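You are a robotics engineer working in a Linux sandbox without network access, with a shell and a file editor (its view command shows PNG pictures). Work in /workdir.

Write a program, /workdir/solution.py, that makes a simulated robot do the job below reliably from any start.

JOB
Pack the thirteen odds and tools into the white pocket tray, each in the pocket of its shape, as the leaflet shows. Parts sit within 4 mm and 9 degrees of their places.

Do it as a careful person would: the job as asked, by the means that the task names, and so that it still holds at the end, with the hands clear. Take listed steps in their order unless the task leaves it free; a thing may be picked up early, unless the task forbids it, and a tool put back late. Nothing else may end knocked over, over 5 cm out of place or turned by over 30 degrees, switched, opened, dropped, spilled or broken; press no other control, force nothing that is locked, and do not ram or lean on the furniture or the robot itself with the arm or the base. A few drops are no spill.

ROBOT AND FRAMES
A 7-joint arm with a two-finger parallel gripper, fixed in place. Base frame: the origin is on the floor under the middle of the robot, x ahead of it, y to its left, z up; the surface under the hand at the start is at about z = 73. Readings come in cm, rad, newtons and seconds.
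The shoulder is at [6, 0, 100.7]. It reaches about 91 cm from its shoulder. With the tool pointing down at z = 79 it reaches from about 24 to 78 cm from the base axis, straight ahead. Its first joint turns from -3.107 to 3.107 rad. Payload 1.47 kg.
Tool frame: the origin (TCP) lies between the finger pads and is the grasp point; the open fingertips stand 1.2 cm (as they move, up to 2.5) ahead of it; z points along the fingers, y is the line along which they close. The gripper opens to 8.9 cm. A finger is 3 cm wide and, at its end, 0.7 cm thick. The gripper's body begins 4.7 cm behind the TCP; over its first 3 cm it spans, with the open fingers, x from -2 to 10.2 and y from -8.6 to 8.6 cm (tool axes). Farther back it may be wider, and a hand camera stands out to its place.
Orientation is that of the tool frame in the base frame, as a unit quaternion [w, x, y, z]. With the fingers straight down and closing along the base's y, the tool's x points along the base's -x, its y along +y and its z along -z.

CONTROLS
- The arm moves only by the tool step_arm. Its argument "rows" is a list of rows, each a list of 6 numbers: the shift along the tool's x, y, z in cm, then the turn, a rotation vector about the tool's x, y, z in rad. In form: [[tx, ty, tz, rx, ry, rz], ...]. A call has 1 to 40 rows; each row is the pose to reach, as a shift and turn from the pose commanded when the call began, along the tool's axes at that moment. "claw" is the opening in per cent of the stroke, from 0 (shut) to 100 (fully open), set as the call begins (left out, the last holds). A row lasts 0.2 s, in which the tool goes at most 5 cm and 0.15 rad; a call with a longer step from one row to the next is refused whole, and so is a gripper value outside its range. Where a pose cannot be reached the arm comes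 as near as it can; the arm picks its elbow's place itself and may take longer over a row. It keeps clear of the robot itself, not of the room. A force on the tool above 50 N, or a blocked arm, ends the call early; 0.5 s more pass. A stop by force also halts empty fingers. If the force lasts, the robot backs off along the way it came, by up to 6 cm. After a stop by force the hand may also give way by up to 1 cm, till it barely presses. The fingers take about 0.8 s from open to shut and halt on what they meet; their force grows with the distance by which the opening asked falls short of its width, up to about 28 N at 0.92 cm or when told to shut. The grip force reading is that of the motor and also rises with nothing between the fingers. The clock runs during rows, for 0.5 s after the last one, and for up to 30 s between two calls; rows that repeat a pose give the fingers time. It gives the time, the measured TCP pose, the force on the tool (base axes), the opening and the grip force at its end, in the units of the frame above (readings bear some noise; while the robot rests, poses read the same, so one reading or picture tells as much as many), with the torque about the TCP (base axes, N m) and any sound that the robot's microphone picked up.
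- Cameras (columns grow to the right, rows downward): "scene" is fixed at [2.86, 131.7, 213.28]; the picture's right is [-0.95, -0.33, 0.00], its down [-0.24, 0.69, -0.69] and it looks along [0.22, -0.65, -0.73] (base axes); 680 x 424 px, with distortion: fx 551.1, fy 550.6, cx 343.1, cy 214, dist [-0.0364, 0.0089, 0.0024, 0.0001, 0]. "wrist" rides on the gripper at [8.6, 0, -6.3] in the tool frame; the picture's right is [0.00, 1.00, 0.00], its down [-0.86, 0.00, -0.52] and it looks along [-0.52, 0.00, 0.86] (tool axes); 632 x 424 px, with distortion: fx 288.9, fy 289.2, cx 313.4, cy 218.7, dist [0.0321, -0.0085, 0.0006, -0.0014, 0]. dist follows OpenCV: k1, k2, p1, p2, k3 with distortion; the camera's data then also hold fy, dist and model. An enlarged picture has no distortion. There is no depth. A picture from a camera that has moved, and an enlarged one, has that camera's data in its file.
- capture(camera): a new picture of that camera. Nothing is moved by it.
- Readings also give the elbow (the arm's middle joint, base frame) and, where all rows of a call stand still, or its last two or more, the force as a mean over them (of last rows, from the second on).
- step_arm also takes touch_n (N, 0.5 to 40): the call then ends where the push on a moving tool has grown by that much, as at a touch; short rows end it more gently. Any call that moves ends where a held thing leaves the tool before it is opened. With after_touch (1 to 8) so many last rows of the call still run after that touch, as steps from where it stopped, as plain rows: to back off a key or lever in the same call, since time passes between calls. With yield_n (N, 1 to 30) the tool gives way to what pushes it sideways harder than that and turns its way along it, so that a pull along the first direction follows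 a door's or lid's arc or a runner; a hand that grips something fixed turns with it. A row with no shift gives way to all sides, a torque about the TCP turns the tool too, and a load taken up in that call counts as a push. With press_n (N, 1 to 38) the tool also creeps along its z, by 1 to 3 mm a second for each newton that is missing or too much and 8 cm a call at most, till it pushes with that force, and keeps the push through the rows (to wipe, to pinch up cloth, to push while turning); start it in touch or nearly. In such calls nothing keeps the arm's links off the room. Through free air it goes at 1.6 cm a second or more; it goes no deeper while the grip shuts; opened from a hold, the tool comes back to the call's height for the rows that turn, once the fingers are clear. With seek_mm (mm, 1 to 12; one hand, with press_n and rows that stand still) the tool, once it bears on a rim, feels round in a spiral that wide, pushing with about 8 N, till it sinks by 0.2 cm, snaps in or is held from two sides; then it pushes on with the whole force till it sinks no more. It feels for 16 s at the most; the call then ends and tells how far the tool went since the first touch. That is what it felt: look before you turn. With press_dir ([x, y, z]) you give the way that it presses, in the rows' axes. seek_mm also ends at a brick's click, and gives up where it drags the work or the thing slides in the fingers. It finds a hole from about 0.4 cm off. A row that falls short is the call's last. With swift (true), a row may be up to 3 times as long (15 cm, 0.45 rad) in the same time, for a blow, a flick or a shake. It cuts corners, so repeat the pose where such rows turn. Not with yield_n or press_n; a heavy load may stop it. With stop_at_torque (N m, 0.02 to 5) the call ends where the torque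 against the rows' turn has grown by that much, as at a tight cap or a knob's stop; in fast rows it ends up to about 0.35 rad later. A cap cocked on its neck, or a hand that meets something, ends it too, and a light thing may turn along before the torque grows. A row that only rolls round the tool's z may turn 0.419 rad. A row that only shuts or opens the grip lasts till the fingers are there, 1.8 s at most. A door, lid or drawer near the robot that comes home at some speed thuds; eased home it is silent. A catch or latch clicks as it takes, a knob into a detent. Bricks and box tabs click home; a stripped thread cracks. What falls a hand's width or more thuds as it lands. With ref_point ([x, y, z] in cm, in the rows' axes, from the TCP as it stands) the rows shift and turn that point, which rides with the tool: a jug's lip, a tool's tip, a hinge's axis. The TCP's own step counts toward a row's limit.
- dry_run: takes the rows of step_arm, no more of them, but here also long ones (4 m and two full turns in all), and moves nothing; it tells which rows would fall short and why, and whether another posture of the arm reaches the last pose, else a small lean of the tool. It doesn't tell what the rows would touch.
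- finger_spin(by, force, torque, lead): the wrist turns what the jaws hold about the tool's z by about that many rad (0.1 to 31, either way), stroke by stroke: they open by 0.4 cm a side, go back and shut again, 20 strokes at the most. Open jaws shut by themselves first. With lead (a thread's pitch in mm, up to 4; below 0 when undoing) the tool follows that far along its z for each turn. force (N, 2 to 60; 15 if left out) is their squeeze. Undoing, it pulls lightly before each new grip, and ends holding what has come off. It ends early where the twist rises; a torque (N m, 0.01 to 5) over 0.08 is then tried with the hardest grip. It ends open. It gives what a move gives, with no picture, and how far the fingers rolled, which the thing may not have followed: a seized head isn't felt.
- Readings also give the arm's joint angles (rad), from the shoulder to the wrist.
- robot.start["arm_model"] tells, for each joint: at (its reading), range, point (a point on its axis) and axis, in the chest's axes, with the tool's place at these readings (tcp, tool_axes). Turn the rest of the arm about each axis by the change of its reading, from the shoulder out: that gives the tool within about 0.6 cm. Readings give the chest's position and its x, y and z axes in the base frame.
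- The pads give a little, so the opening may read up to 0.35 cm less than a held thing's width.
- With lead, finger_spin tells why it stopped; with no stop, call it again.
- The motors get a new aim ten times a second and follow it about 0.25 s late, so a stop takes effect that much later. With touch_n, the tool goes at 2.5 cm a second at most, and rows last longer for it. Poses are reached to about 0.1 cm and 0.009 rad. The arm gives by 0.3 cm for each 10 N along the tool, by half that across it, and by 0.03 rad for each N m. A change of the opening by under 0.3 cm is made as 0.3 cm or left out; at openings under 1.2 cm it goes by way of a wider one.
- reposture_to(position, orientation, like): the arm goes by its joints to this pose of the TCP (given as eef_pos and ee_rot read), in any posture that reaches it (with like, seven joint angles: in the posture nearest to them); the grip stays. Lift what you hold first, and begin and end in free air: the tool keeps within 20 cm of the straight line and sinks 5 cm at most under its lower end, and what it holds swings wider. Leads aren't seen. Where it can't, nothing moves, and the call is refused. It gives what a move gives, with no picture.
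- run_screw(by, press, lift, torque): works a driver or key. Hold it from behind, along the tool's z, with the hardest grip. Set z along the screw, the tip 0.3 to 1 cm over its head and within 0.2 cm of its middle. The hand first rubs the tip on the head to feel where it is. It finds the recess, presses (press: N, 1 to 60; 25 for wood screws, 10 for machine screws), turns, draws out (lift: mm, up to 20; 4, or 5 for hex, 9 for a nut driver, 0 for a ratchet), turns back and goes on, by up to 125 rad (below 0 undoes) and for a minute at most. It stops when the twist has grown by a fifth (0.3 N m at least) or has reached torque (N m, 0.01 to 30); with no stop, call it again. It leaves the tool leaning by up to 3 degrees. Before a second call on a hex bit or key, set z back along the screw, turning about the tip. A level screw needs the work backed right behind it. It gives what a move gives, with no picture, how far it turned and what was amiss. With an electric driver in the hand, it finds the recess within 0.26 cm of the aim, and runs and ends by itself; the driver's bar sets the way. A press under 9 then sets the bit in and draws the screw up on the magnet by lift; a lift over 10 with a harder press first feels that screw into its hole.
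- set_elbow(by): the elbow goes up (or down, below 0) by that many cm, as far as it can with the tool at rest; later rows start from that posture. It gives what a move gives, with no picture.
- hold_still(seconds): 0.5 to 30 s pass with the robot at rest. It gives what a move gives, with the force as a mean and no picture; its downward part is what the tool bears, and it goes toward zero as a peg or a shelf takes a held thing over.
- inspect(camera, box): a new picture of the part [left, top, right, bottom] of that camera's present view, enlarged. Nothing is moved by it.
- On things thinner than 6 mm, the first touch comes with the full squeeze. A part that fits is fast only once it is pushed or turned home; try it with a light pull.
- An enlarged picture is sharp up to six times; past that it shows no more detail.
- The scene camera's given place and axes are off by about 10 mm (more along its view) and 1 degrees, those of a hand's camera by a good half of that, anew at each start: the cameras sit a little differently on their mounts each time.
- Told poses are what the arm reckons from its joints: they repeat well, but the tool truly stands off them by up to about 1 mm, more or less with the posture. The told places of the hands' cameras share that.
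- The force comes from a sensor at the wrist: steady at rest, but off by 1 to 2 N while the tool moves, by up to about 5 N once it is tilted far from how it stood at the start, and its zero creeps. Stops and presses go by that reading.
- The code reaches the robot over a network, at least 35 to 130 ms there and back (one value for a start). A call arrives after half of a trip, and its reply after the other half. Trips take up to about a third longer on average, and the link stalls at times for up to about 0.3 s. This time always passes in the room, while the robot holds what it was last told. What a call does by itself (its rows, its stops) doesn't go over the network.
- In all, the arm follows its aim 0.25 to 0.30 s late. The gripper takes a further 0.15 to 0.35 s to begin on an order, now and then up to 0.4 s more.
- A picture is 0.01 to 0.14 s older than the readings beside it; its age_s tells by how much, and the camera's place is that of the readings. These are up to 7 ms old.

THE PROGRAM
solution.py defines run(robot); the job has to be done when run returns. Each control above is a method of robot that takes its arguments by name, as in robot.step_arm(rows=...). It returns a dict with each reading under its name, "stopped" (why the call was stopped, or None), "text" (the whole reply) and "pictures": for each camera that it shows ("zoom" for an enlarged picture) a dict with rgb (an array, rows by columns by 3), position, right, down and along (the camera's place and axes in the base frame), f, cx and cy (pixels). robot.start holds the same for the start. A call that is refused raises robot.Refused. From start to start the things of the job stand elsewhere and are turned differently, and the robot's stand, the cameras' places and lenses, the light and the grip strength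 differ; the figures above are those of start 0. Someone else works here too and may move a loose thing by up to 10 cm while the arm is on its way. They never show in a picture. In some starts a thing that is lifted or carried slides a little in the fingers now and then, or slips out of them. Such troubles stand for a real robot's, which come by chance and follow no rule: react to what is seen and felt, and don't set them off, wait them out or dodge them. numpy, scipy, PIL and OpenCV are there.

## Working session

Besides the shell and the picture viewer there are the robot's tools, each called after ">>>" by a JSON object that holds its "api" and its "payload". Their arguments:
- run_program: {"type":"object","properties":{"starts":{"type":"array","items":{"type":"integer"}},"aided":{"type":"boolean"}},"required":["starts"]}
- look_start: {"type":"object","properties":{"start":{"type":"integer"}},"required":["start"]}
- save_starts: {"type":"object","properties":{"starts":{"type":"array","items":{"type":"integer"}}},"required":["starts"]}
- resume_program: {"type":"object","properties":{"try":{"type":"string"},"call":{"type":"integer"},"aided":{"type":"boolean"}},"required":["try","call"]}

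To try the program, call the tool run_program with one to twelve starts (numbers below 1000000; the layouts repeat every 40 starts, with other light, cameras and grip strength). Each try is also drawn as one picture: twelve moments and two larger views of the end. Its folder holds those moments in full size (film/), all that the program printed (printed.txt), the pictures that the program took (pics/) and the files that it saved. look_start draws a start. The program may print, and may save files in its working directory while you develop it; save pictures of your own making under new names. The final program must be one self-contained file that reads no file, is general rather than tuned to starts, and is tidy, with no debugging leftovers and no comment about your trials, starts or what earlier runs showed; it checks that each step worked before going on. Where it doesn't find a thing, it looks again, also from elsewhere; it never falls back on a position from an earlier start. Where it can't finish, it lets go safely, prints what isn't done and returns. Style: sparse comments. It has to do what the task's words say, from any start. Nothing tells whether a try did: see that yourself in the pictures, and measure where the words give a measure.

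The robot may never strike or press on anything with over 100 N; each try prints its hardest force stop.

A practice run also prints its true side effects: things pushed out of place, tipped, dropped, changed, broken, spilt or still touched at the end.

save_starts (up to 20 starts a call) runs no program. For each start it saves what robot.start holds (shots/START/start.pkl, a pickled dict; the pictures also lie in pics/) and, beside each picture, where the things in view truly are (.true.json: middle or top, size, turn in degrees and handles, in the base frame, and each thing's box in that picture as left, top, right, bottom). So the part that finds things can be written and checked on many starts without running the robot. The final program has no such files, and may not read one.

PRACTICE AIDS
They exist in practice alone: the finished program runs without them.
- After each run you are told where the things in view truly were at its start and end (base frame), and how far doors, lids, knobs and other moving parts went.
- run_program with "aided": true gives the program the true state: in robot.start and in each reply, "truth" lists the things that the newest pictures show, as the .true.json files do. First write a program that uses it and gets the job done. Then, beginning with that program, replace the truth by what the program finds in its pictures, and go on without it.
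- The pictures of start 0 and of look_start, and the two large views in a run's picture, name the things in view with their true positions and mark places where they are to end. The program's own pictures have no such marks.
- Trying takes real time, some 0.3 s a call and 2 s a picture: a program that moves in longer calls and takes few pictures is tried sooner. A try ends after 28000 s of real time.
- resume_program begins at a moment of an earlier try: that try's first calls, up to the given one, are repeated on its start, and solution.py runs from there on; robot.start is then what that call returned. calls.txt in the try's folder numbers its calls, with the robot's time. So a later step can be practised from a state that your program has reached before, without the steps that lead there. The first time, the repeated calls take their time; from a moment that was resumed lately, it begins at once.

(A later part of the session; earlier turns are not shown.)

```bash
cd /workdir && cat src/d_arm.py src/e_plan.py
```

```text
# ---------------------------------------------------------------- the arm

STROKE = 8.9
CAMERA_PITCH = 0.544


def tip_depth(opening):
    """How far the fingertips stand ahead of the TCP."""
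    return np.sqrt(5.5 ** 2 - ((opening - 1.8) / 2) ** 2) - 2.97


def finger_hulls(opening):
    """Convex pieces of both fingers in the tool frame, a little oversize."""
    tip, gap = tip_depth(opening), opening / 2
    plate = box(-1.65, 1.65, gap - 0.12, gap + 0.85, tip - 1.6, tip + 0.12)
    shank = box(-1.7, 1.7, gap - 0.12, gap + 1.25, tip - 5.0, tip - 1.0)
    knuckle = np.vstack([box(-1.9, 1.9, gap + 0.3, gap + 2.0, tip - 5.5, tip - 3.5),
                         box(-1.9, 1.9, gap + 0.3, gap + 4.6, tip - 7.0, tip - 5.2)])
    return [piece * (1, side, 1) for piece in (plate, shank, knuckle) for side in (1, -1)]


def to_polar(T):
    """A tool pose as bearing, radius and height about the first joint, its lean, and its twist (0: camera outward)."""
    offset = T[:3, 3] - SHOULDER
    bearing = heading(offset)
    local = pose(turn=(0, 0, -bearing)) @ T
    axis = np.cross(-UP, local[:3, 2])
    lean = unit(axis) * np.arctan2(np.linalg.norm(axis), -local[2, 2])
    twist = heading((pose(turn=-lean) @ local)[:3, 0])
    return np.array([bearing, np.hypot(*offset[:2]), T[2, 3], lean[0], lean[1], twist])


def from_polar(polar):
    bearing, radius, z, lean_x, lean_y, twist = polar
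    return (pose((*SHOULDER[:2], z), (0, 0, bearing)) @ pose((radius, 0, 0), (lean_x, lean_y, 0))
            @ pose(turn=(0, 0, twist)) @ pose(turn=(PI, 0, 0)))


def between(a, b, step, turn):
    """Poses after a up to b, both polar, so that the wrist never passes its stop."""
    length = np.linalg.norm([(b[0] - a[0]) * max(a[1], b[1]), b[1] - a[1], b[2] - a[2]])
    angle = np.hypot(abs(b[0] - a[0] + b[5] - a[5]) + 0.3 * abs(b[0] - a[0]), np.linalg.norm(b[3:5] - a[3:5]))
    count = int(max(1, np.ceil(length / step), np.ceil(angle / turn)))
    return [from_polar(a + (b - a) * (i + 1) / count) for i in range(count)]


def straight(A, B, step, turn=0.1):
    change = turn_of(inv(A) @ B)
    shift = B[:3, 3] - A[:3, 3]
    count = int(max(1, np.ceil(np.linalg.norm(shift) / step), np.ceil(np.linalg.norm(change) / turn)))
    return [shifted(A @ pose(turn=change * t), shift * t) for t in (np.arange(count) + 1) / count]


class Arm:
    def __init__(self, robot):
        self.robot = robot
        self.note(robot.start)
        self.aim = self.tool
        self.mount = inv(self.tool) @ View(robot.start["pictures"]["wrist"]).told
        self.fix = np.eye(4)

    def note(self, reply):
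        w, x, y, z = reply["ee_rot"]
        self.tool = pose(reply["eef_pos"], Rotation.from_quat([x, y, z, w]).as_rotvec())
        self.opening = float(np.clip(reply["opening"], 0, STROKE))
        self.reply = reply

    def polar(self):
        polar = to_polar(self.aim)
        last_joint = self.reply["joint angles"][6]
        if abs(polar[5]) > 2.4 and abs(last_joint) > 2:
            polar[5] = wrap(polar[5] + last_joint) - last_joint
        return polar

    def rows(self, poses):
        steps = [inv(self.aim) @ T for T in poses]
        return [[float(v) for v in (*step[:3, 3], *turn_of(step))] for step in steps]

    def follow(self, poses, opening=None, settle=1, **options):
        """Runs through these poses; False if the arm stopped or fell short."""
        poses = list(poses) + [poses[-1]] * settle
        if opening is not None:
            options["claw"] = float(np.clip(100 * opening / STROKE, 0, 100))
        for i in range(0, len(poses), 40):
            batch = poses[i:i + 40]
            self.note(self.robot.step_arm(rows=self.rows(batch), **options))
            options.pop("claw", None)
            miss = inv(batch[-1]) @ self.tool
            if self.reply["stopped"] or np.linalg.norm(miss[:3, 3]) > 0.4 or np.linalg.norm(turn_of(miss)) > 0.04:
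                self.aim = self.tool
                return False
            self.aim = batch[-1]
        return True

    def line(self, T, step=2.0, **options):
        return self.follow(straight(self.aim, T, step), **options)

    def swing(self, corners, step=3.5, **options):
        """Goes through polar corner poses."""
        corners = [self.polar()] + list(corners)
        return self.follow([T for a, b in zip(corners, corners[1:]) for T in between(a, b, step, 0.13)], **options)

    def grip(self, opening):
        self.note(self.robot.step_arm(rows=[[0.0] * 6] * 3, claw=float(np.clip(100 * opening / STROKE, 0, 100))))

    def can_follow(self, poses):
        keep = np.unique(np.linspace(0, len(poses) - 1, 40).round().astype(int))
        try:
            reply = self.robot.dry_run(rows=self.rows([poses[i] for i in keep]))
        except self.robot.Refused:
            return False
        trace('dry', reply.get("would fall short", reply["text"]))
        return "row" not in str(reply.get("would fall short", ""))

    def view(self, picture, tool, opening):
        view = View(picture, self.fix)
        view.tool, view.reading, view.opening = view.told @ inv(self.mount), tool, opening
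        for piece in finger_hulls(opening):
            view.cover(view.blind, apply(view.tool, piece))
        return view

    def look(self, box=None):
        if box is None:
            picture = self.robot.capture(camera="wrist")["pictures"]["wrist"]
        else:
            picture = self.robot.inspect(camera="wrist", box=[int(v) for v in box])["pictures"]["zoom"]
        return self.view(picture, self.tool, self.opening)

    def raise_elbow(self):
        self.note(self.robot.set_elbow(by=20))


# ---------------------------------------------------------------- where things are, and how to take them

TILTS = (0, 0.25, 0.5, 0.78, 1.03, -0.25, -0.54, -0.79)
SKEWS = ((0, 0), (0, 0.22), (0, -0.22), (0.35, 0), (-0.35, 0), (0.7, 0), (-0.7, 0))
PAD_GAP = 0.2


@functools.lru_cache(None)
def hand_points(opening):
    """Points on the outside of the fingers, and with a margin those of the gripper, its camera and the wrist."""
    tip = tip_depth(opening)
    profile = ((0, 0), (0, 0.7), (1.3, 0), (1.3, 1.05), (2.5, 1.05), (3.6, 1.1), (4.4, 1.9), (5.3, 3.9), (6, 4.9), (7.5, 4.9))
    points = [(x, side * (opening / 2 + out), tip - back)
              for back, out in profile for x in (-1.5, -0.5, 0.5, 1.5) for side in (1, -1)]
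    points += itertools.product((-2.7, 2.7), (-4.5, -2.2, 0, 2.2, 4.5), (-4.5, -6.5))
    points += itertools.product((4.5, 6.2, 8, 9.5, 11), (-1.8, 0, 1.8), (-5.2, -9))
    return np.vstack([points] + [ring(5.2, z, 14) for z in (-9, -11.5, -14, -17, -20, -23)])


def strain(tool):
    """The reach that is left at this pose, how far the last joint is turned, and where the joint before it is."""
    flange = tool[:3, 3] - 24.7 * tool[:3, 2]
    back = SHOULDER - flange
    local = back @ tool[:3, :3]
    span = np.hypot(np.hypot(*local[:2]) - 7.6, local[2])
    elbow = (0.55 * back + UP * np.sqrt(max(0, 32.4 ** 2 - span ** 2 / 4))) @ tool[:3, :3]
    return 64.9 - span, abs(heading(-elbow)), flange + 7.6 * tool[:3, :2] @ unit(elbow[:2])


def posture_cost(tool):
    spare, twist, _ = strain(tool)
    spare = min(spare, strain(shifted(tool, 8 * UP))[0])
    camera = np.hypot(*(apply(tool, (10, 0, -7)) - SHOULDER)[:2])
    if spare < 0.6 or twist > 2.9:
        return np.inf
    return 0.5 * max(0, 4 - spare) + 3 * max(0, twist - 2.4) + 0.4 * max(0, 18 - camera)


def closing_axes(part, up):
    """Level directions in the part's frame across which it can be gripped, each with its width."""
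    size = part.body[:, 1] - part.body[:, 0]
    if part.kind == "block":
        axes = [(np.eye(3)[k], size[k]) for k in range(part.turns == 1, 3) if abs(up[k]) < 0.45]
    elif part.kind == "drum" and abs(up[2]) > 0.7:
        axes = [(axis, size[1]) for axis in ring(1, 0, 24)[:12]]
    else:
        axes = [(unit(np.cross(UP if part.kind == "drum" else (1, 0, 0), up)), size[1])]
    return [(sign * axis, width) for axis, width in axes for sign in (1, -1)]


def seat_fingers(part, axes, width, floors):
    """Where the fingers cover most of the part while their tips stay above both floors.

    axes: the tool's, in the part's frame. floors: up direction, least height, and the cost of going lower.
    Returns the tool's pose in the part's frame and what the hold costs.
    """
    middle, size = part.body.mean(1), part.body[:, 1] - part.body[:, 0]
    size = size * {"block": np.abs(axes[:, 1]) < 0.5, "drum": UP, "rod": (1, 0, 0)}[part.kind]
    face = ((np.arange(60)[:, None] + 0.5) * (0.819173, 0.671044, 0.549700) % 1 - 0.5) * size @ axes[:, ::2]
    tips = np.dstack(np.meshgrid(np.arange(-2, 2.1, 0.25), np.arange(-2.5, 2.5, 0.08))).reshape(-1, 2)
    cover = (np.clip((1.5 - np.abs(face[:, 0] - tips[:, :1])) / 0.3, 0, 1)
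             * np.clip((tips[:, 1:] - face[:, 1]) / 0.4, 0, 1) * (tips[:, 1:] - face[:, 1] < 3.3))
    share = cover.mean(1)
    off_centre = np.linalg.norm(cover @ face, axis=1) / (cover.sum(1) + 1e-9)
    cost = np.where(share > 0.13, 1 - np.sqrt(share), np.inf) + 0.1 * off_centre + 0.03 * np.abs(tips[:, 0])
    places = middle + tips @ axes[:, ::2].T
    for up, least, price in floors:
        lowest = places @ up - 1.5 * abs(axes[:, 0] @ up) - (width / 2 + 0.7) * abs(axes[:, 1] @ up)
        cost += price * np.maximum(0, least - lowest)
    best = cost.argmin()
    return frame(*axes.T, places[best] - axes[:, 2] * tip_depth(width)), 4 * cost[best]


class Item:
    """One part of the job. T is its pose, None while it is lost."""

    def __init__(self, name, part, x, y, turn):
        self.name, self.part = name, part
        self.seat = pose((x, y, TRAY_TOP - part.depth), (0, 0, turn))
        self.T = self.last = None
        self.packed = self.marks_read = False
        self.false_leads = []

    def seats(self):
        count = self.part.repeats if self.marks_read else self.part.turns or 24
        return [self.seat @ pose(turn=(0, 0, 2 * PI * k / count)) for k in range(count)]


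class Move:
    """A way to take a part and set it down. hand: the tool in the part's frame; target: in the tray's if home.

    skew: how far the hand comes in turned and leaning against the part's sides, where it can't come in square.
    """

    def __init__(self, hand, width, skew, target=None, home=False):
        self.hand, self.width, self.skew, self.target, self.home = hand, width, skew, target, home
        self.span = width / np.cos(skew[0]) + 3 * abs(np.tan(skew[0])) + 1.5 * abs(skew[1])
        self.opening = self.span + 1.0

    def swung(self, T, share=1.0):
        """The part's pose once the closing fingers have turned it into line with them."""
        tool = T @ self.hand
        pivot = apply(tool, (0, 0, tip_depth(self.width)))
        turn = self.skew[0] * UP + self.skew[1] * np.cross(tool[:3, 1], UP)
        return pose(pivot + 0.6 * abs(self.skew[1]) * UP, turn * share) @ shifted(T, -pivot)

    def pick(self, T):
        return self.swung(T) @ self.hand


class Scene:
    def __init__(self):
        self.items = [Item(*step) for step in STEPS]
        self.tray = self.leaflet = self.clutter = self.room = None

    @property
    def table(self):
        return self.tray[2, 3]

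    def move_tray(self, T):
        for item in self.items:
            if item.packed:
                item.T = T @ inv(self.tray) @ item.T
        self.tray = T

    def things(self, but=None):
        things = [(item.part, item.T) for item in self.items if item.T is not None and item is not but]
        return things + ([] if self.leaflet is None else [(LEAFLET, self.leaflet)])

    def over_tray(self, point, margin=0.0):
        return (np.abs(apply(inv(self.tray), point)[:2]) < np.array([15, 10.5]) + margin).all()

    def clearance(self, points, but=None):
        """The least distance, up to 3, from these points to anything; they may come near the table and the tray's top."""
        least = min(3.0, points[:, 2].min() + 0.8 - self.table)
        for shape, T in self.things(but) + [(TRAY_BULK, shifted(self.tray, -0.8 * UP))]:
            local = apply(inv(T), points)
            local = local[((local > shape.low - 3) & (local < shape.high + 3)).all(1)]
            if len(local):
                least = min(least, shape.distance(local).min() - 0.5 * (shape is LEAFLET))
        return least

    def room_cost(self, tool, opening, but=None):
        joint = strain(tool)[2]
        points = np.vstack([apply(tool, hand_points(round(opening, 1))), ring(5, -3, 8) + joint, joint - 6 * UP])
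        gap = self.clearance(points, but)
        column, row = plan_cell(points[points[:, 2] < self.table + 7.5]).T
        return np.inf if gap < 0.2 else 3 * max(0, 0.9 - gap) + 1.5 * self.clutter[row, column].any()

    def free_spots(self, item):
        """Places near the arm where the part can be set down on the bare table."""
        radius = np.linalg.norm(PLAN - SHOULDER[:2], axis=2)
        taken = np.uint8((self.clutter > 0) | (self.room == 0))
        for shape, T in self.things(item) + [(TRAY_BULK, self.tray)]:
            cv2.fillConvexPoly(taken, cv2.convexHull(plan_cell(apply(T, shape.points)).astype(np.int32)), 1)
        free = cv2.distanceTransform(1 - taken, cv2.DIST_L2, 5) / 2
        worth = (np.minimum(free, item.part.radius + 6) - 0.03 * np.linalg.norm(PLAN - item.T[:2, 3], axis=2)
                 - 0.4 * np.maximum(0, np.abs(radius - 47) - 12) - 99 * (free < 3.5))
        spots = []
        for _ in range(5):
            spots.append(PLAN[np.unravel_index(worth.argmax(), worth.shape)])
            worth[np.linalg.norm(PLAN - spots[-1], axis=2) < 7] = -999
        return [np.r_[spot, self.table] for spot in spots]

    def moves_home(self, item, present):
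        return self.moves(item, [(0.0, self.tray @ seat) for seat in item.seats()], True, present)

    def moves_aside(self, item, present):
        """Moves to the table that leave the part better placed: upright if that can be, else nearer to it."""
        part, up = item.part, item.T[2, :3]
        spots, yaws = self.free_spots(item), np.arange(-5, 7) * PI / 6
        ahead = heading((self.tray @ item.seat)[:3, 0])
        yield from self.moves(item, [(0.4 * k + 0.6 * abs(yaw), part.resting((0, 0, ahead + yaw), spot))
                                     for k, spot in enumerate(spots) for yaw in yaws], False, present)
        if up[2] < 0.7 and part.turns != 1:
            sides = [unit(up * (1, 1, 0))] if up[2] > -0.7 else ring(1, 0, 4)
            yield from self.moves(item, [
                (0.4 * k + 2 * abs(yaw), part.resting(turn_of(
                    pose(turn=UP * (heading(spot - SHOULDER) + yaw)) @ inv(frame(-UP, np.cross(side, -UP), side, 0))), spot))
                for k, spot in enumerate(spots) for yaw in yaws[4:7] for side in sides], False, present)

    def moves(self, item, targets, home, present):
        """Ways from the part's present pose to one of the targets, given as (cost, pose); cheapest first."""
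        part, T = item.part, item.T
        up = T[2, :3]
        floor = self.table + TRAY_TOP * self.over_tray(apply(T, part.middle), 1.5)
        options, holds = [], {}
        for (axis, width), tilt in itertools.product(closing_axes(part, up), TILTS):
            down = unit(axis * (axis @ up) - up)
            z = down * np.cos(tilt) + np.cross(axis, down) * np.sin(tilt)
            axes = np.column_stack([np.cross(axis, z), axis, z])
            for extra, target in targets:
                end_up = target[2, :3]
                end_tilt = np.arctan2(axes[:, 0] @ end_up, -z @ end_up)
                if abs(axis @ end_up) > 0.05 or not -0.85 < end_tilt < 1.1:
                    continue
                key = (*axes.round(3).ravel(), *end_up.round(3))
                if key not in holds:
                    end_floor = self.table + TRAY_TOP * home + PAD_GAP - target[2, 3]
                    hand, cost = seat_fingers(part, axes, width, [(up, floor + 0.3 - T[2, 3], 50),
                                                                  (end_up, end_floor, 0.8 if home else 50)])
                    skews = SKEWS[:(1, 7, 3)[part.turns]]
                    holds[key] = hand, [(cost + np.abs(skew) @ (6, 24) + posture_cost(pick) + 0.2 * angle_between(present, pick), skew)
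                                        for skew in skews for pick in [Move(hand, width, skew).pick(T)]]
                hand, picks = holds[key]
                if min(picks)[0] < 30:
                    place = target @ hand
                    cost = (extra + posture_cost(place) + 0.1 * width + 0.1 * angle_between(T @ hand, place)
                            + sum(abs(t) * (2.5 if t < 0 else 1.5) for t in (tilt, end_tilt)))
                    options += [(cost + more, Move(hand, width, skew, target, home)) for more, skew in picks
                                if cost + more < 30]
        options.sort(key=lambda option: option[0])
        ready, picks = [], {}
        for cost, move in options + [(np.inf, None)]:
            while ready and ready[0][0] <= cost:
                yield ready.pop(0)[1]
            if move is None:
                return
            key = id(move.hand), move.skew
            if key not in picks:
                picks[key] = self.pick_cost(item, move)
            more, move.opening = picks[key]
            if more < np.inf:
                more += self.room_cost(move.target @ move.hand, move.width + 1.0, item)
            if more < np.inf and (home or self.clearance(apply(move.target, part.surface[0]), item) > 0.7):
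                move.cost = cost + more
                move.target = inv(self.tray) @ move.target if home else move.target
                ready = sorted(ready + [(cost + more, move)], key=lambda option: option[0])

    def pick_cost(self, item, move):
        """What closing in on the part costs, and how wide to open for it."""
        if any(move.skew) and min(self.clearance(apply(move.swung(item.T, share), item.part.surface[0]), item)
                             for share in (0.5, 1)) < 0.4:
            return np.inf, STROKE
        plays = np.array([0.7] if move.skew[1] else [2.4, 1.6, 1.0])
        return min((self.room_cost(move.pick(item.T), opening) + 0.4 * k, opening)
                   for k, opening in enumerate(np.minimum(move.span + plays, STROKE)))
```

```bash
cd /workdir && cat src/f_job.py
```

```text
# ---------------------------------------------------------------- the job

TABLE_GUESS = 73.0
SEEN = 0.36
SURVEY = ((0, 41, 0), (0.6, 39, 0), (0.42, 54, 0.3), (0, 54, 0.3), (-0.42, 54, 0.3), (-0.6, 39, 0))


def trace(*a):
    pass


class Job:
    def __init__(self, robot):
        self.robot, self.arm, self.scene = robot, Arm(robot), Scene()
        self.held = None

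    # ------------------------------------------------ getting about

    def load_points(self, opening):
        points = hand_points(round(opening, 1))
        if self.held is None:
            return points
        item, grip = self.held
        return np.vstack([points, apply(grip, item.part.surface[0][::2])])

    def route(self, goal, opening):
        """Polar corners from here to the goal: up, across at a height that clears everything, and down."""
        scene, points = self.scene, self.load_points(max(opening, self.arm.opening))
        ends = self.arm.polar(), to_polar(goal)
        lowest = [apply(from_polar(end), points)[:, 2].min() - scene.table for end in ends]
        best = None
        for height in (4.2, 6, 8.5, 11, 15)[0 if self.held else 2:]:
            a, b = (end + np.eye(6)[2] * max(0, height - low) for end, low in zip(ends, lowest))
            for radius in (99, 56, 44):
                corners = [a] + [np.r_[end[0], radius, end[2:]] for end in (a, b) if end[1] > radius] + [b]
                poses = [T for p, q in zip(corners, corners[1:]) for T in between(p, q, 1.5, 0.12)]
                gap = min(min(scene.clearance(apply(T, points), self.held and self.held[0]), 4 * strain(T)[0])
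                          for T in poses)
                if best is None or gap > best[0] + 0.2:
                    best = gap, corners + [ends[1]]
                if gap > 1.3:
                    return corners + [ends[1]]
        return best[1]

    def travel(self, goal, opening=None):
        if np.linalg.norm(goal[:2, 3] - self.arm.aim[:2, 3]) < 1.2 and angle_between(goal, self.arm.aim) < 0.1:
            return self.arm.line(goal, opening=opening, settle=2)
        corners = self.route(goal, self.arm.opening if opening is None else opening)
        return self.arm.swing([corners[0]] + corners, opening=opening, settle=2)

    def rise(self, by):
        return self.arm.line(shifted(self.arm.aim, by * UP), step=1.5, settle=2)

    def station(self, bearing, radius, lean, height=32):
        return np.array([bearing, radius, self.scene.table + height, 0, -CAMERA_PITCH - lean, 0])

    def look(self, box=None):
        view = self.arm.look(box)
        self.mark_known(view)
        return view

    def mark_known(self, view):
        view.known[:] = 0
        if self.scene.leaflet is not None:
            view.cover(view.known, apply(self.scene.leaflet, LEAFLET.points))
        view.cover(view.known, apply(self.scene.tray, TRAY_BULK.points))
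        view.odds_cache.clear()

    # ------------------------------------------------ the first look round

    def survey(self):
        arm, scene = self.arm, self.scene
        fits = [find_tray(View(picture), TABLE_GUESS) for picture in self.robot.start["pictures"].values()]
        scene.tray = max(fits, key=lambda fit: fit.support * min(1, fit.seen / 200)).T
        scene.tray[2, 3] = TABLE_GUESS
        high = arm.polar()
        high[1:3] = min(high[1], 45), max(high[2], scene.table + 31)
        arm.swing([high], opening=STROKE, settle=0)
        views = self.look_round(to_polar(scene.tray)[0])
        fit = max((find_tray(view, scene.table) for view in views[::3]), key=lambda fit: fit.support * min(1, fit.seen / 200))
        if fit.support < 0.5:
            fit = max((find_tray(view, scene.table) for view in views), key=lambda fit: fit.support * min(1, fit.seen / 200))
        if fit.support < 0.5:
            return False
        scene.tray = pose((*fit.T[:2, 3], scene.table), (0, 0, heading(fit.T[:3, 0])))
        close = self.calibrate(views)
        for view in views + close:
            view.pose = view.told @ arm.fix
            self.mark_known(view)
        scene.leaflet = find_leaflet(views, scene.tray)
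        for view in views + close:
            self.mark_known(view)
        self.assign(views, scene.items, (0, 0, 0))
        for view in close:
            self.refresh(view)
        scene.clutter, scene.room = find_clutter(views, scene.tray), np.zeros(PLAN.shape[:2], np.uint8)
        outlines = [plan_cell(apply(T, shape.points)).astype(np.int32)
                    for shape, T in scene.things() + [(TRAY_BULK, scene.tray)] if shape is not LEAFLET]
        cv2.fillConvexPoly(scene.room, cv2.convexHull(np.vstack(outlines)), 1)
        for outline in outlines:
            cv2.fillConvexPoly(scene.clutter, cv2.convexHull(outline), 0)
            cv2.polylines(scene.clutter, [cv2.convexHull(outline)], True, 0, 11)
        return True

    def look_round(self, bearing):
        views = []
        for turn, radius, lean in SURVEY:
            self.arm.swing([self.station(bearing + turn, radius, lean)], opening=STROKE, settle=2)
            if not views:
                self.arm.raise_elbow()
            views.append(self.arm.look())
        return views

    def calibrate(self, views):
        """Looks at the tray from four sides to learn how the camera really sits on the hand."""
        arm, scene = self.arm, self.scene
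        for _ in range(3):
            bearing, radius = to_polar(scene.tray)[:2]
            close = []
            for twist, height, lean in ((-2.2, 14, 0), (-1.1, 18, 0.3), (1.1, 18, 0.3), (2.2, 14, 0)):
                T = from_polar([bearing, radius - 2, scene.table + height, 0, 0, twist]) @ pose(turn=(0, lean, 0))
                arm.swing([to_polar(T)], settle=2)
                close.append(arm.look())
            sightings = []
            for view in views + close:
                fit = fit_pose(view, TRAY, scene.tray, (2, 2, 2, 0.03, 0.03, 0.05), 1.2)
                fit = fit_pose(view, TRAY, fit.T, (2, 2, 2, 0.03, 0.03, 0.05), 0.2)
                if fit.support > 0.6 and fit.seen > 180:
                    sightings.append((view, fit.T))
            if sum(view in close for view, _ in sightings) >= 3:
                arm.fix, scene.tray, left = calibrate(sightings, scene.tray)
                arm.mount[:3, 3] = np.mean([(inv(view.reading) @ view.told)[:3, 3] for view in views + close], 0)
                trace('calibrated', arm.fix[:3, 3].round(2), scene.tray[:3, 3].round(2), left.round(2))
                if np.sort(left)[-2] < 0.25:
                    break
            arm.swing([self.station(bearing, radius - 6, 0)], settle=2)
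            views = [arm.look()]
            T = find_tray(views[0], scene.table).T
            scene.tray = pose((*T[:2, 3], scene.table), (0, 0, heading(T[:3, 0])))
        return close

    def assign(self, views, items, *tumbles):
        """Looks for these items all over the pictures, and gives the best sightings to them."""
        scene, found = self.scene, []
        things = scene.things() + [(TRAY_BULK, scene.tray)]
        for part in dict.fromkeys(item.part for item in items):
            for view in views:
                centre = view.on_level([view.centre], scene.table)[0]
                found += [(fit.rating * min(1, fit.visible + 0.2), part, fit.T)
                          for fit in search(view, part, scene.table, centre, 42, things, tumbles)]
        for rating, part, T in sorted(found, key=lambda sighting: -sighting[0]):
            middle = apply(T, part.middle)
            item = next((item for item in items if item.part is part and item.T is None), None)
            if (item and rating > SEEN and np.linalg.norm(middle - scene.tray[:3, 3]) < 62
                    and all(np.linalg.norm(middle - lead) > 1.5 for lead in item.false_leads)
                    and all(shape.distance(apply(inv(P), middle[None]))[0] > 0.6 for shape, P in scene.things())):
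                item.T = item.last = settle(part, T)
                trace('found', item.name, round(rating, 2), middle.round(1))

    # ------------------------------------------------ keeping track

    def blockers(self, but=None):
        return self.scene.things(but)

    def sight_tray(self, view):
        """Brings the tray's pose up to date. None if too little of it shows, False if it isn't where it was."""
        scene = self.scene
        spread = (0.5, 0.5, 0.08, 0.004, 0.004, 0.05)
        fit = fit_pose(view, TRAY, scene.tray, spread, 0.35, scene.things())
        trace('tray', round(fit.support, 2), fit.seen)
        if fit.seen < 60:
            return None
        if fit.support < 0.5:
            fit = find_tray(view, scene.table, [(item.part, item.T) for item in scene.items[:0]])
            trace('tray again', round(fit.support, 2), fit.seen)
            if fit.support < 0.5 or fit.seen < 100:
                return False
        scene.move_tray(pose((*fit.T[:2, 3], scene.table), (0, 0, heading(fit.T[:3, 0]))))
        return fit

    def sight(self, view, item):
        """The best fit of the item where it should be, or else near there; None if it can't be seen from here."""
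        scene, part = self.scene, item.part
        things = scene.things(item)
        on_tray = scene.over_tray(apply(item.T, part.middle), 1.0)
        if not on_tray:
            things = things + [(TRAY_BULK, scene.tray)]
        mask = masked(view, [thing for thing in things if self.in_front(view, thing, item)])
        fit = judge(view, part, Fit(item.T), mask)
        if fit.visible < 0.5:
            return None
        fits = [judge(view, part, fit_pose(view, part, item.T, ASKEW if on_tray else LYING, 0.4, things), mask)]
        if fits[0].rating < SEEN + 0.1:
            fits += search(view, part, scene.table, item.T[:3, 3], 15, things + [(TRAY_BULK, scene.tray)])
        return max(fits, key=lambda fit: fit.rating)

    @staticmethod
    def in_front(view, thing, item):
        shape, T = thing
        return shape not in (LEAFLET, TRAY_BULK) and (np.linalg.norm(apply(T, shape.middle) - view.eye)
                                                      < np.linalg.norm(apply(item.T, item.part.middle) - view.eye))

    def refresh(self, view, first=None):
        """Checks the tray and the loose parts near the hand; a part that isn't there counts as lost."""
        scene = self.scene
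        if self.sight_tray(view) is False:
            self.regain_tray()
            return False
        for item in sorted(scene.items, key=lambda item: item is not first):
            if item.T is None or item.packed or self.held and item is self.held[0]:
                continue
            if item is not first and np.linalg.norm((item.T - view.tool)[:2, 3]) > 24:
                continue
            fit = self.sight(view, item)
            if item is first or fit and fit.rating < SEEN + 0.1:
                trace('sight', item.name, fit and (round(fit.rating, 2), round(fit.support, 2), round(fit.visible, 2),
                                                   (fit.T - item.T)[:3, 3].round(2)))
            if fit and fit.rating > SEEN:
                if np.linalg.norm((fit.T - item.T)[:3, 3]) > 1:
                    item.marks_read = False
                item.T = item.last = settle(item.part, fit.T)
            elif item is first:
                item.false_leads.append(apply(item.T, item.part.middle))
                item.T = None
        return True

    def regain_tray(self):
        scene = self.scene
        bearing, radius = to_polar(scene.tray)[:2]
        for turn in (0, 0.3, -0.3):
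            self.travel(from_polar(self.station(bearing + turn, min(radius, 56) - 4, 0, 26)))
            view = self.arm.look()
            if self.held:
                view.cover(view.blind, apply(view.tool @ self.held[1], self.held[0].part.points))
            fit = find_tray(view, scene.table)
            if fit.support > 0.4:
                scene.move_tray(pose((*fit.T[:2, 3], scene.table), (0, 0, heading(fit.T[:3, 0]))))
                return

    def hunt(self, item):
        """Looks for a lost part however it lies: first near where it was, then everywhere."""
        scene, part = self.scene, item.part
        item.packed = item.marks_read = False
        tumbles = [(0, 0, 0)] + part.tumbles()
        centre = to_polar(scene.tray)
        near = centre if item.last is None else to_polar(item.last)
        stations = [self.station(near[0], np.clip(near[1], 30, 60) - 4, max(0, near[1] - 60) / 45, 22),
                    self.station(centre[0], centre[1] - 4, 0, 24)]
        stations += [self.station(centre[0] + 1.2 * turn, radius, lean, 30) for turn, radius, lean in SURVEY]
        for station in stations:
            self.travel(from_polar(station), STROKE)
            view = self.look()
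            self.sight_tray(view)
            self.assign([view], [item], *tumbles)
            if item.T is not None:
                return True
        return False

    # ------------------------------------------------ taking a part

    def above(self, tool, opening, level):
        """The tool raised till all that it bears is above this level."""
        return shifted(tool, UP * max(0, level - apply(tool, self.load_points(opening))[:, 2].min()))

    def choose(self, item):
        arm, scene = self.arm, self.scene
        for moves in (scene.moves_home(item, arm.aim), scene.moves_aside(item, arm.aim)):
            for move in itertools.islice(moves, 8):
                pick = move.pick(item.T)
                place = (scene.tray @ move.target if move.home else move.target) @ move.hand
                corners = [arm.polar()] + [to_polar(shifted(T, z * UP))
                                           for T, z in ((pick, 7), (pick, 0), (pick, 6), (place, 6), (place, 0))]
                if arm.can_follow([T for a, b in zip(corners, corners[1:]) for T in between(a, b, 12, 0.5)]):
                    trace('move', item.name, move.home, round(move.cost, 1), move.skew, to_polar(pick).round(2), to_polar(place).round(2))
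                    return move
        return None

    def zoom(self, view, points):
        uv = view.project(points)
        half = np.maximum(np.abs(uv - uv.mean(0)).max(0) + 15, view.size / 11)
        middle = np.clip(uv.mean(0), half, view.size - half)
        return self.look([*(middle - half), *(middle + half)])

    def close_in(self, item):
        """Brings the open fingers just over the part, as often as it takes; returns the move that then holds."""
        scene, part = self.scene, item.part
        move, low = None, False
        for _ in range(8):
            move = move or self.choose(item)
            if move is None:
                return None
            planned = item.T
            top = apply(planned, part.points)[:, 2].max()
            level = top + 0.8 if low else max(top + 2, scene.table + 8.5)
            self.travel(self.above(move.pick(planned), move.opening, level), move.opening)
            view = self.look()
            if not self.refresh(view, item):
                move, low = None, False
                continue
            if item.T is None:
                return None
            if part.marks and not item.marks_read and item.T[2, 2] > 0.9:
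                view = self.zoom(view, apply(item.T, part.points))
                item.T = read_marks(view, part, fit_pose(view, part, item.T, LYING, 0.15, scene.things(item)).T)
                item.marks_read, move = True, None
            elif (np.linalg.norm((item.T - planned)[:3, 3]) > 1 or angle_between(item.T, planned) > 0.15
                  or scene.pick_cost(item, move)[0] == np.inf):
                move, low = None, False
            elif low:
                return move
            else:
                low = True
        return None

    def take(self, item, move):
        arm = self.arm
        pick = move.pick(item.T)
        arm.line(shifted(pick, UP * (arm.aim[2, 3] - pick[2, 3])), settle=0)
        if not arm.line(pick, step=0.4, touch_n=6, settle=2):
            trace('stopped going down', arm.reply['stopped'], arm.reply['force'])
            self.rise(6)
            return False
        arm.grip(0)
        trace('gripped', arm.opening, move.width, arm.reply['force'])
        if not -0.55 < arm.opening - move.width < 0.35:
            arm.grip(move.opening)
            self.rise(6)
            return False
        self.held = item, inv(arm.tool) @ move.swung(item.T)
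        return True

    # ------------------------------------------------ setting it down

    def sight_held(self, view, width):
        """Measures how the part sits in the fingers; False if it has gone."""
        item, grip = self.held
        part = item.part
        if self.arm.opening < width - 0.7:
            return False
        fits, mask = [], np.zeros_like(view.blind)
        for x, z, pitch in ((0, 0, 0), (0, 0.7, 0), (0, 0, 0.3), (0, 0, -0.3), (0.7, 0, 0), (-0.7, 0, 0), (0, 1.4, 0)):
            middle = apply(grip, part.middle)
            T = view.tool @ pose(middle + (x, 0, z), (0, pitch, 0)) @ shifted(grip, -middle)
            fits.append(judge(view, part, fit_pose(view, part, T, (0.5, 0.12, 0.5, 0.02, 0.15, 0.03), 0.4,
                                                   axes=view.tool[:3, :3]), mask))
            if fits[0].support > 0.65:
                break
        fit = max(fits, key=lambda fit: fit.support)
        change = inv(view.tool) @ fit.T @ inv(grip)
        trace('held', round(fit.support, 2), round(fit.rating, 2), fit.seen, (apply(change, apply(grip, part.middle)) - apply(grip, part.middle)).round(2), turn_of(change).round(3))
        item.T, item.last = fit.T, fit.T
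        self.held = item, inv(view.tool) @ fit.T
        return True

    def deliver(self, item, move):
        """Carries the part over its target, lines it up by sight and lowers it; True if it went down all the way."""
        arm, scene, part = self.arm, self.scene, item.part
        floor = scene.table + TRAY_TOP * move.home
        target = scene.tray @ move.target if move.home else move.target
        gap, blocked = 2.0, 0
        self.travel(self.above(target @ inv(self.held[1]), move.width, floor + gap))
        for _ in range(9):
            view = self.look()
            if not self.sight_held(view, move.width):
                return False
            if move.home:
                fit = self.sight_tray(view)
                if not fit:
                    self.regain_tray()
                    self.travel(self.above(scene.tray @ move.target @ inv(self.held[1]), move.width, floor + 2))
                    continue
                target = fit.T @ move.target
            goal = target @ inv(self.held[1])
            error = (target @ inv(item.T))
            corners = apply(item.T, part.points)
            miss = np.linalg.norm((apply(error, corners) - corners)[:, :2], axis=1).max()
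            lag = arm.aim @ inv(view.tool)
            trace('line up', round(miss, 2), (lag @ view.tool - view.tool)[:3, 3].round(2), turn_of(lag).round(3))
            if miss > 0.25 or gap > 1:
                gap = 0.5 if miss < 1.5 else 2.0
                self.travel(lag @ self.above(goal, move.width, floor + gap))
                continue
            end = self.above(shifted(goal, -0.1 * UP), move.width, -99)
            tips = apply(end, hand_points(round(move.width, 1)))[:, 2].min()
            end = shifted(end, UP * max(0, floor + 0.08 - tips))
            arm.line(lag @ self.above(goal, move.width, floor + 0.4), settle=1)
            arm.line(lag @ end, step=0.14, touch_n=4, settle=2)
            short = arm.tool[2, 3] - end[2, 3]
            trace('lowered', round(short, 2), arm.reply['stopped'], arm.reply['force'], 'to seat', round(end[2, 3] - goal[2, 3], 2), (arm.tool - end)[:2, 3].round(2))
            item.T = arm.tool @ self.held[1]
            if short < 0.35 or not move.home:
                return True
            blocked += 1
            self.rise(1.2)
        return False

    def let_go(self, width):
        item = self.held[0]
        self.arm.grip(width + 1.0)
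        self.held = None
        self.arm.line(self.above(self.arm.aim, width, max(apply(item.T, item.part.points)[:, 2].max() + 1.5,
                                                        self.scene.table + 7.5)), step=1.2, settle=2)

    def seated(self, view, item):
        """Whether the picture shows the part home in its pocket; None if it shows too little of it."""
        scene, part = self.scene, item.part
        seat = min((scene.tray @ seat for seat in item.seats()), key=lambda T: angle_between(T, item.T))
        fit = judge(view, part, fit_pose(view, part, seat, (0.2, 0.2, 0.4, 0.1, 0.1, 0.05), 0.3,
                                         scene.things(item) + [(TRAY_BULK, scene.tray)]), np.zeros_like(view.blind))
        off = apply(fit.T, part.middle) - apply(seat, part.middle)
        trace('seated', item.name, round(fit.support, 2), round(fit.rating, 2), fit.seen, off.round(2), turn_of(inv(seat) @ settle(part, fit.T)).round(3))
        item.T = fit.T
        return True

    def pack(self, item):
        for _ in range(3):
            if item.T is None and not self.hunt(item):
                return False
            move = self.close_in(item)
            if move is None or not self.take(item, move):
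                continue
            done = self.deliver(item, move)
            if self.arm.opening < move.width - 0.7:
                trace('slipped', item.name)
                self.held, item.T = None, None
                continue
            self.let_go(move.width)
            if done and move.home:
                item.packed = True
                view = self.look()
                self.sight_tray(view)
                if self.seated(view, item):
                    return True
        return False

    def run(self):
        if not self.survey():
            print("Not done: I can't find the tray.")
            return
        for item in self.scene.items:
            if not self.pack(item):
                print("Not done:", item.name)
        bearing, radius = to_polar(self.scene.tray)[:2]
        self.travel(from_polar(self.station(bearing, radius - 4, 0, 22)), STROKE)
        self.look()


def run(robot):
    Job(robot).run()
```

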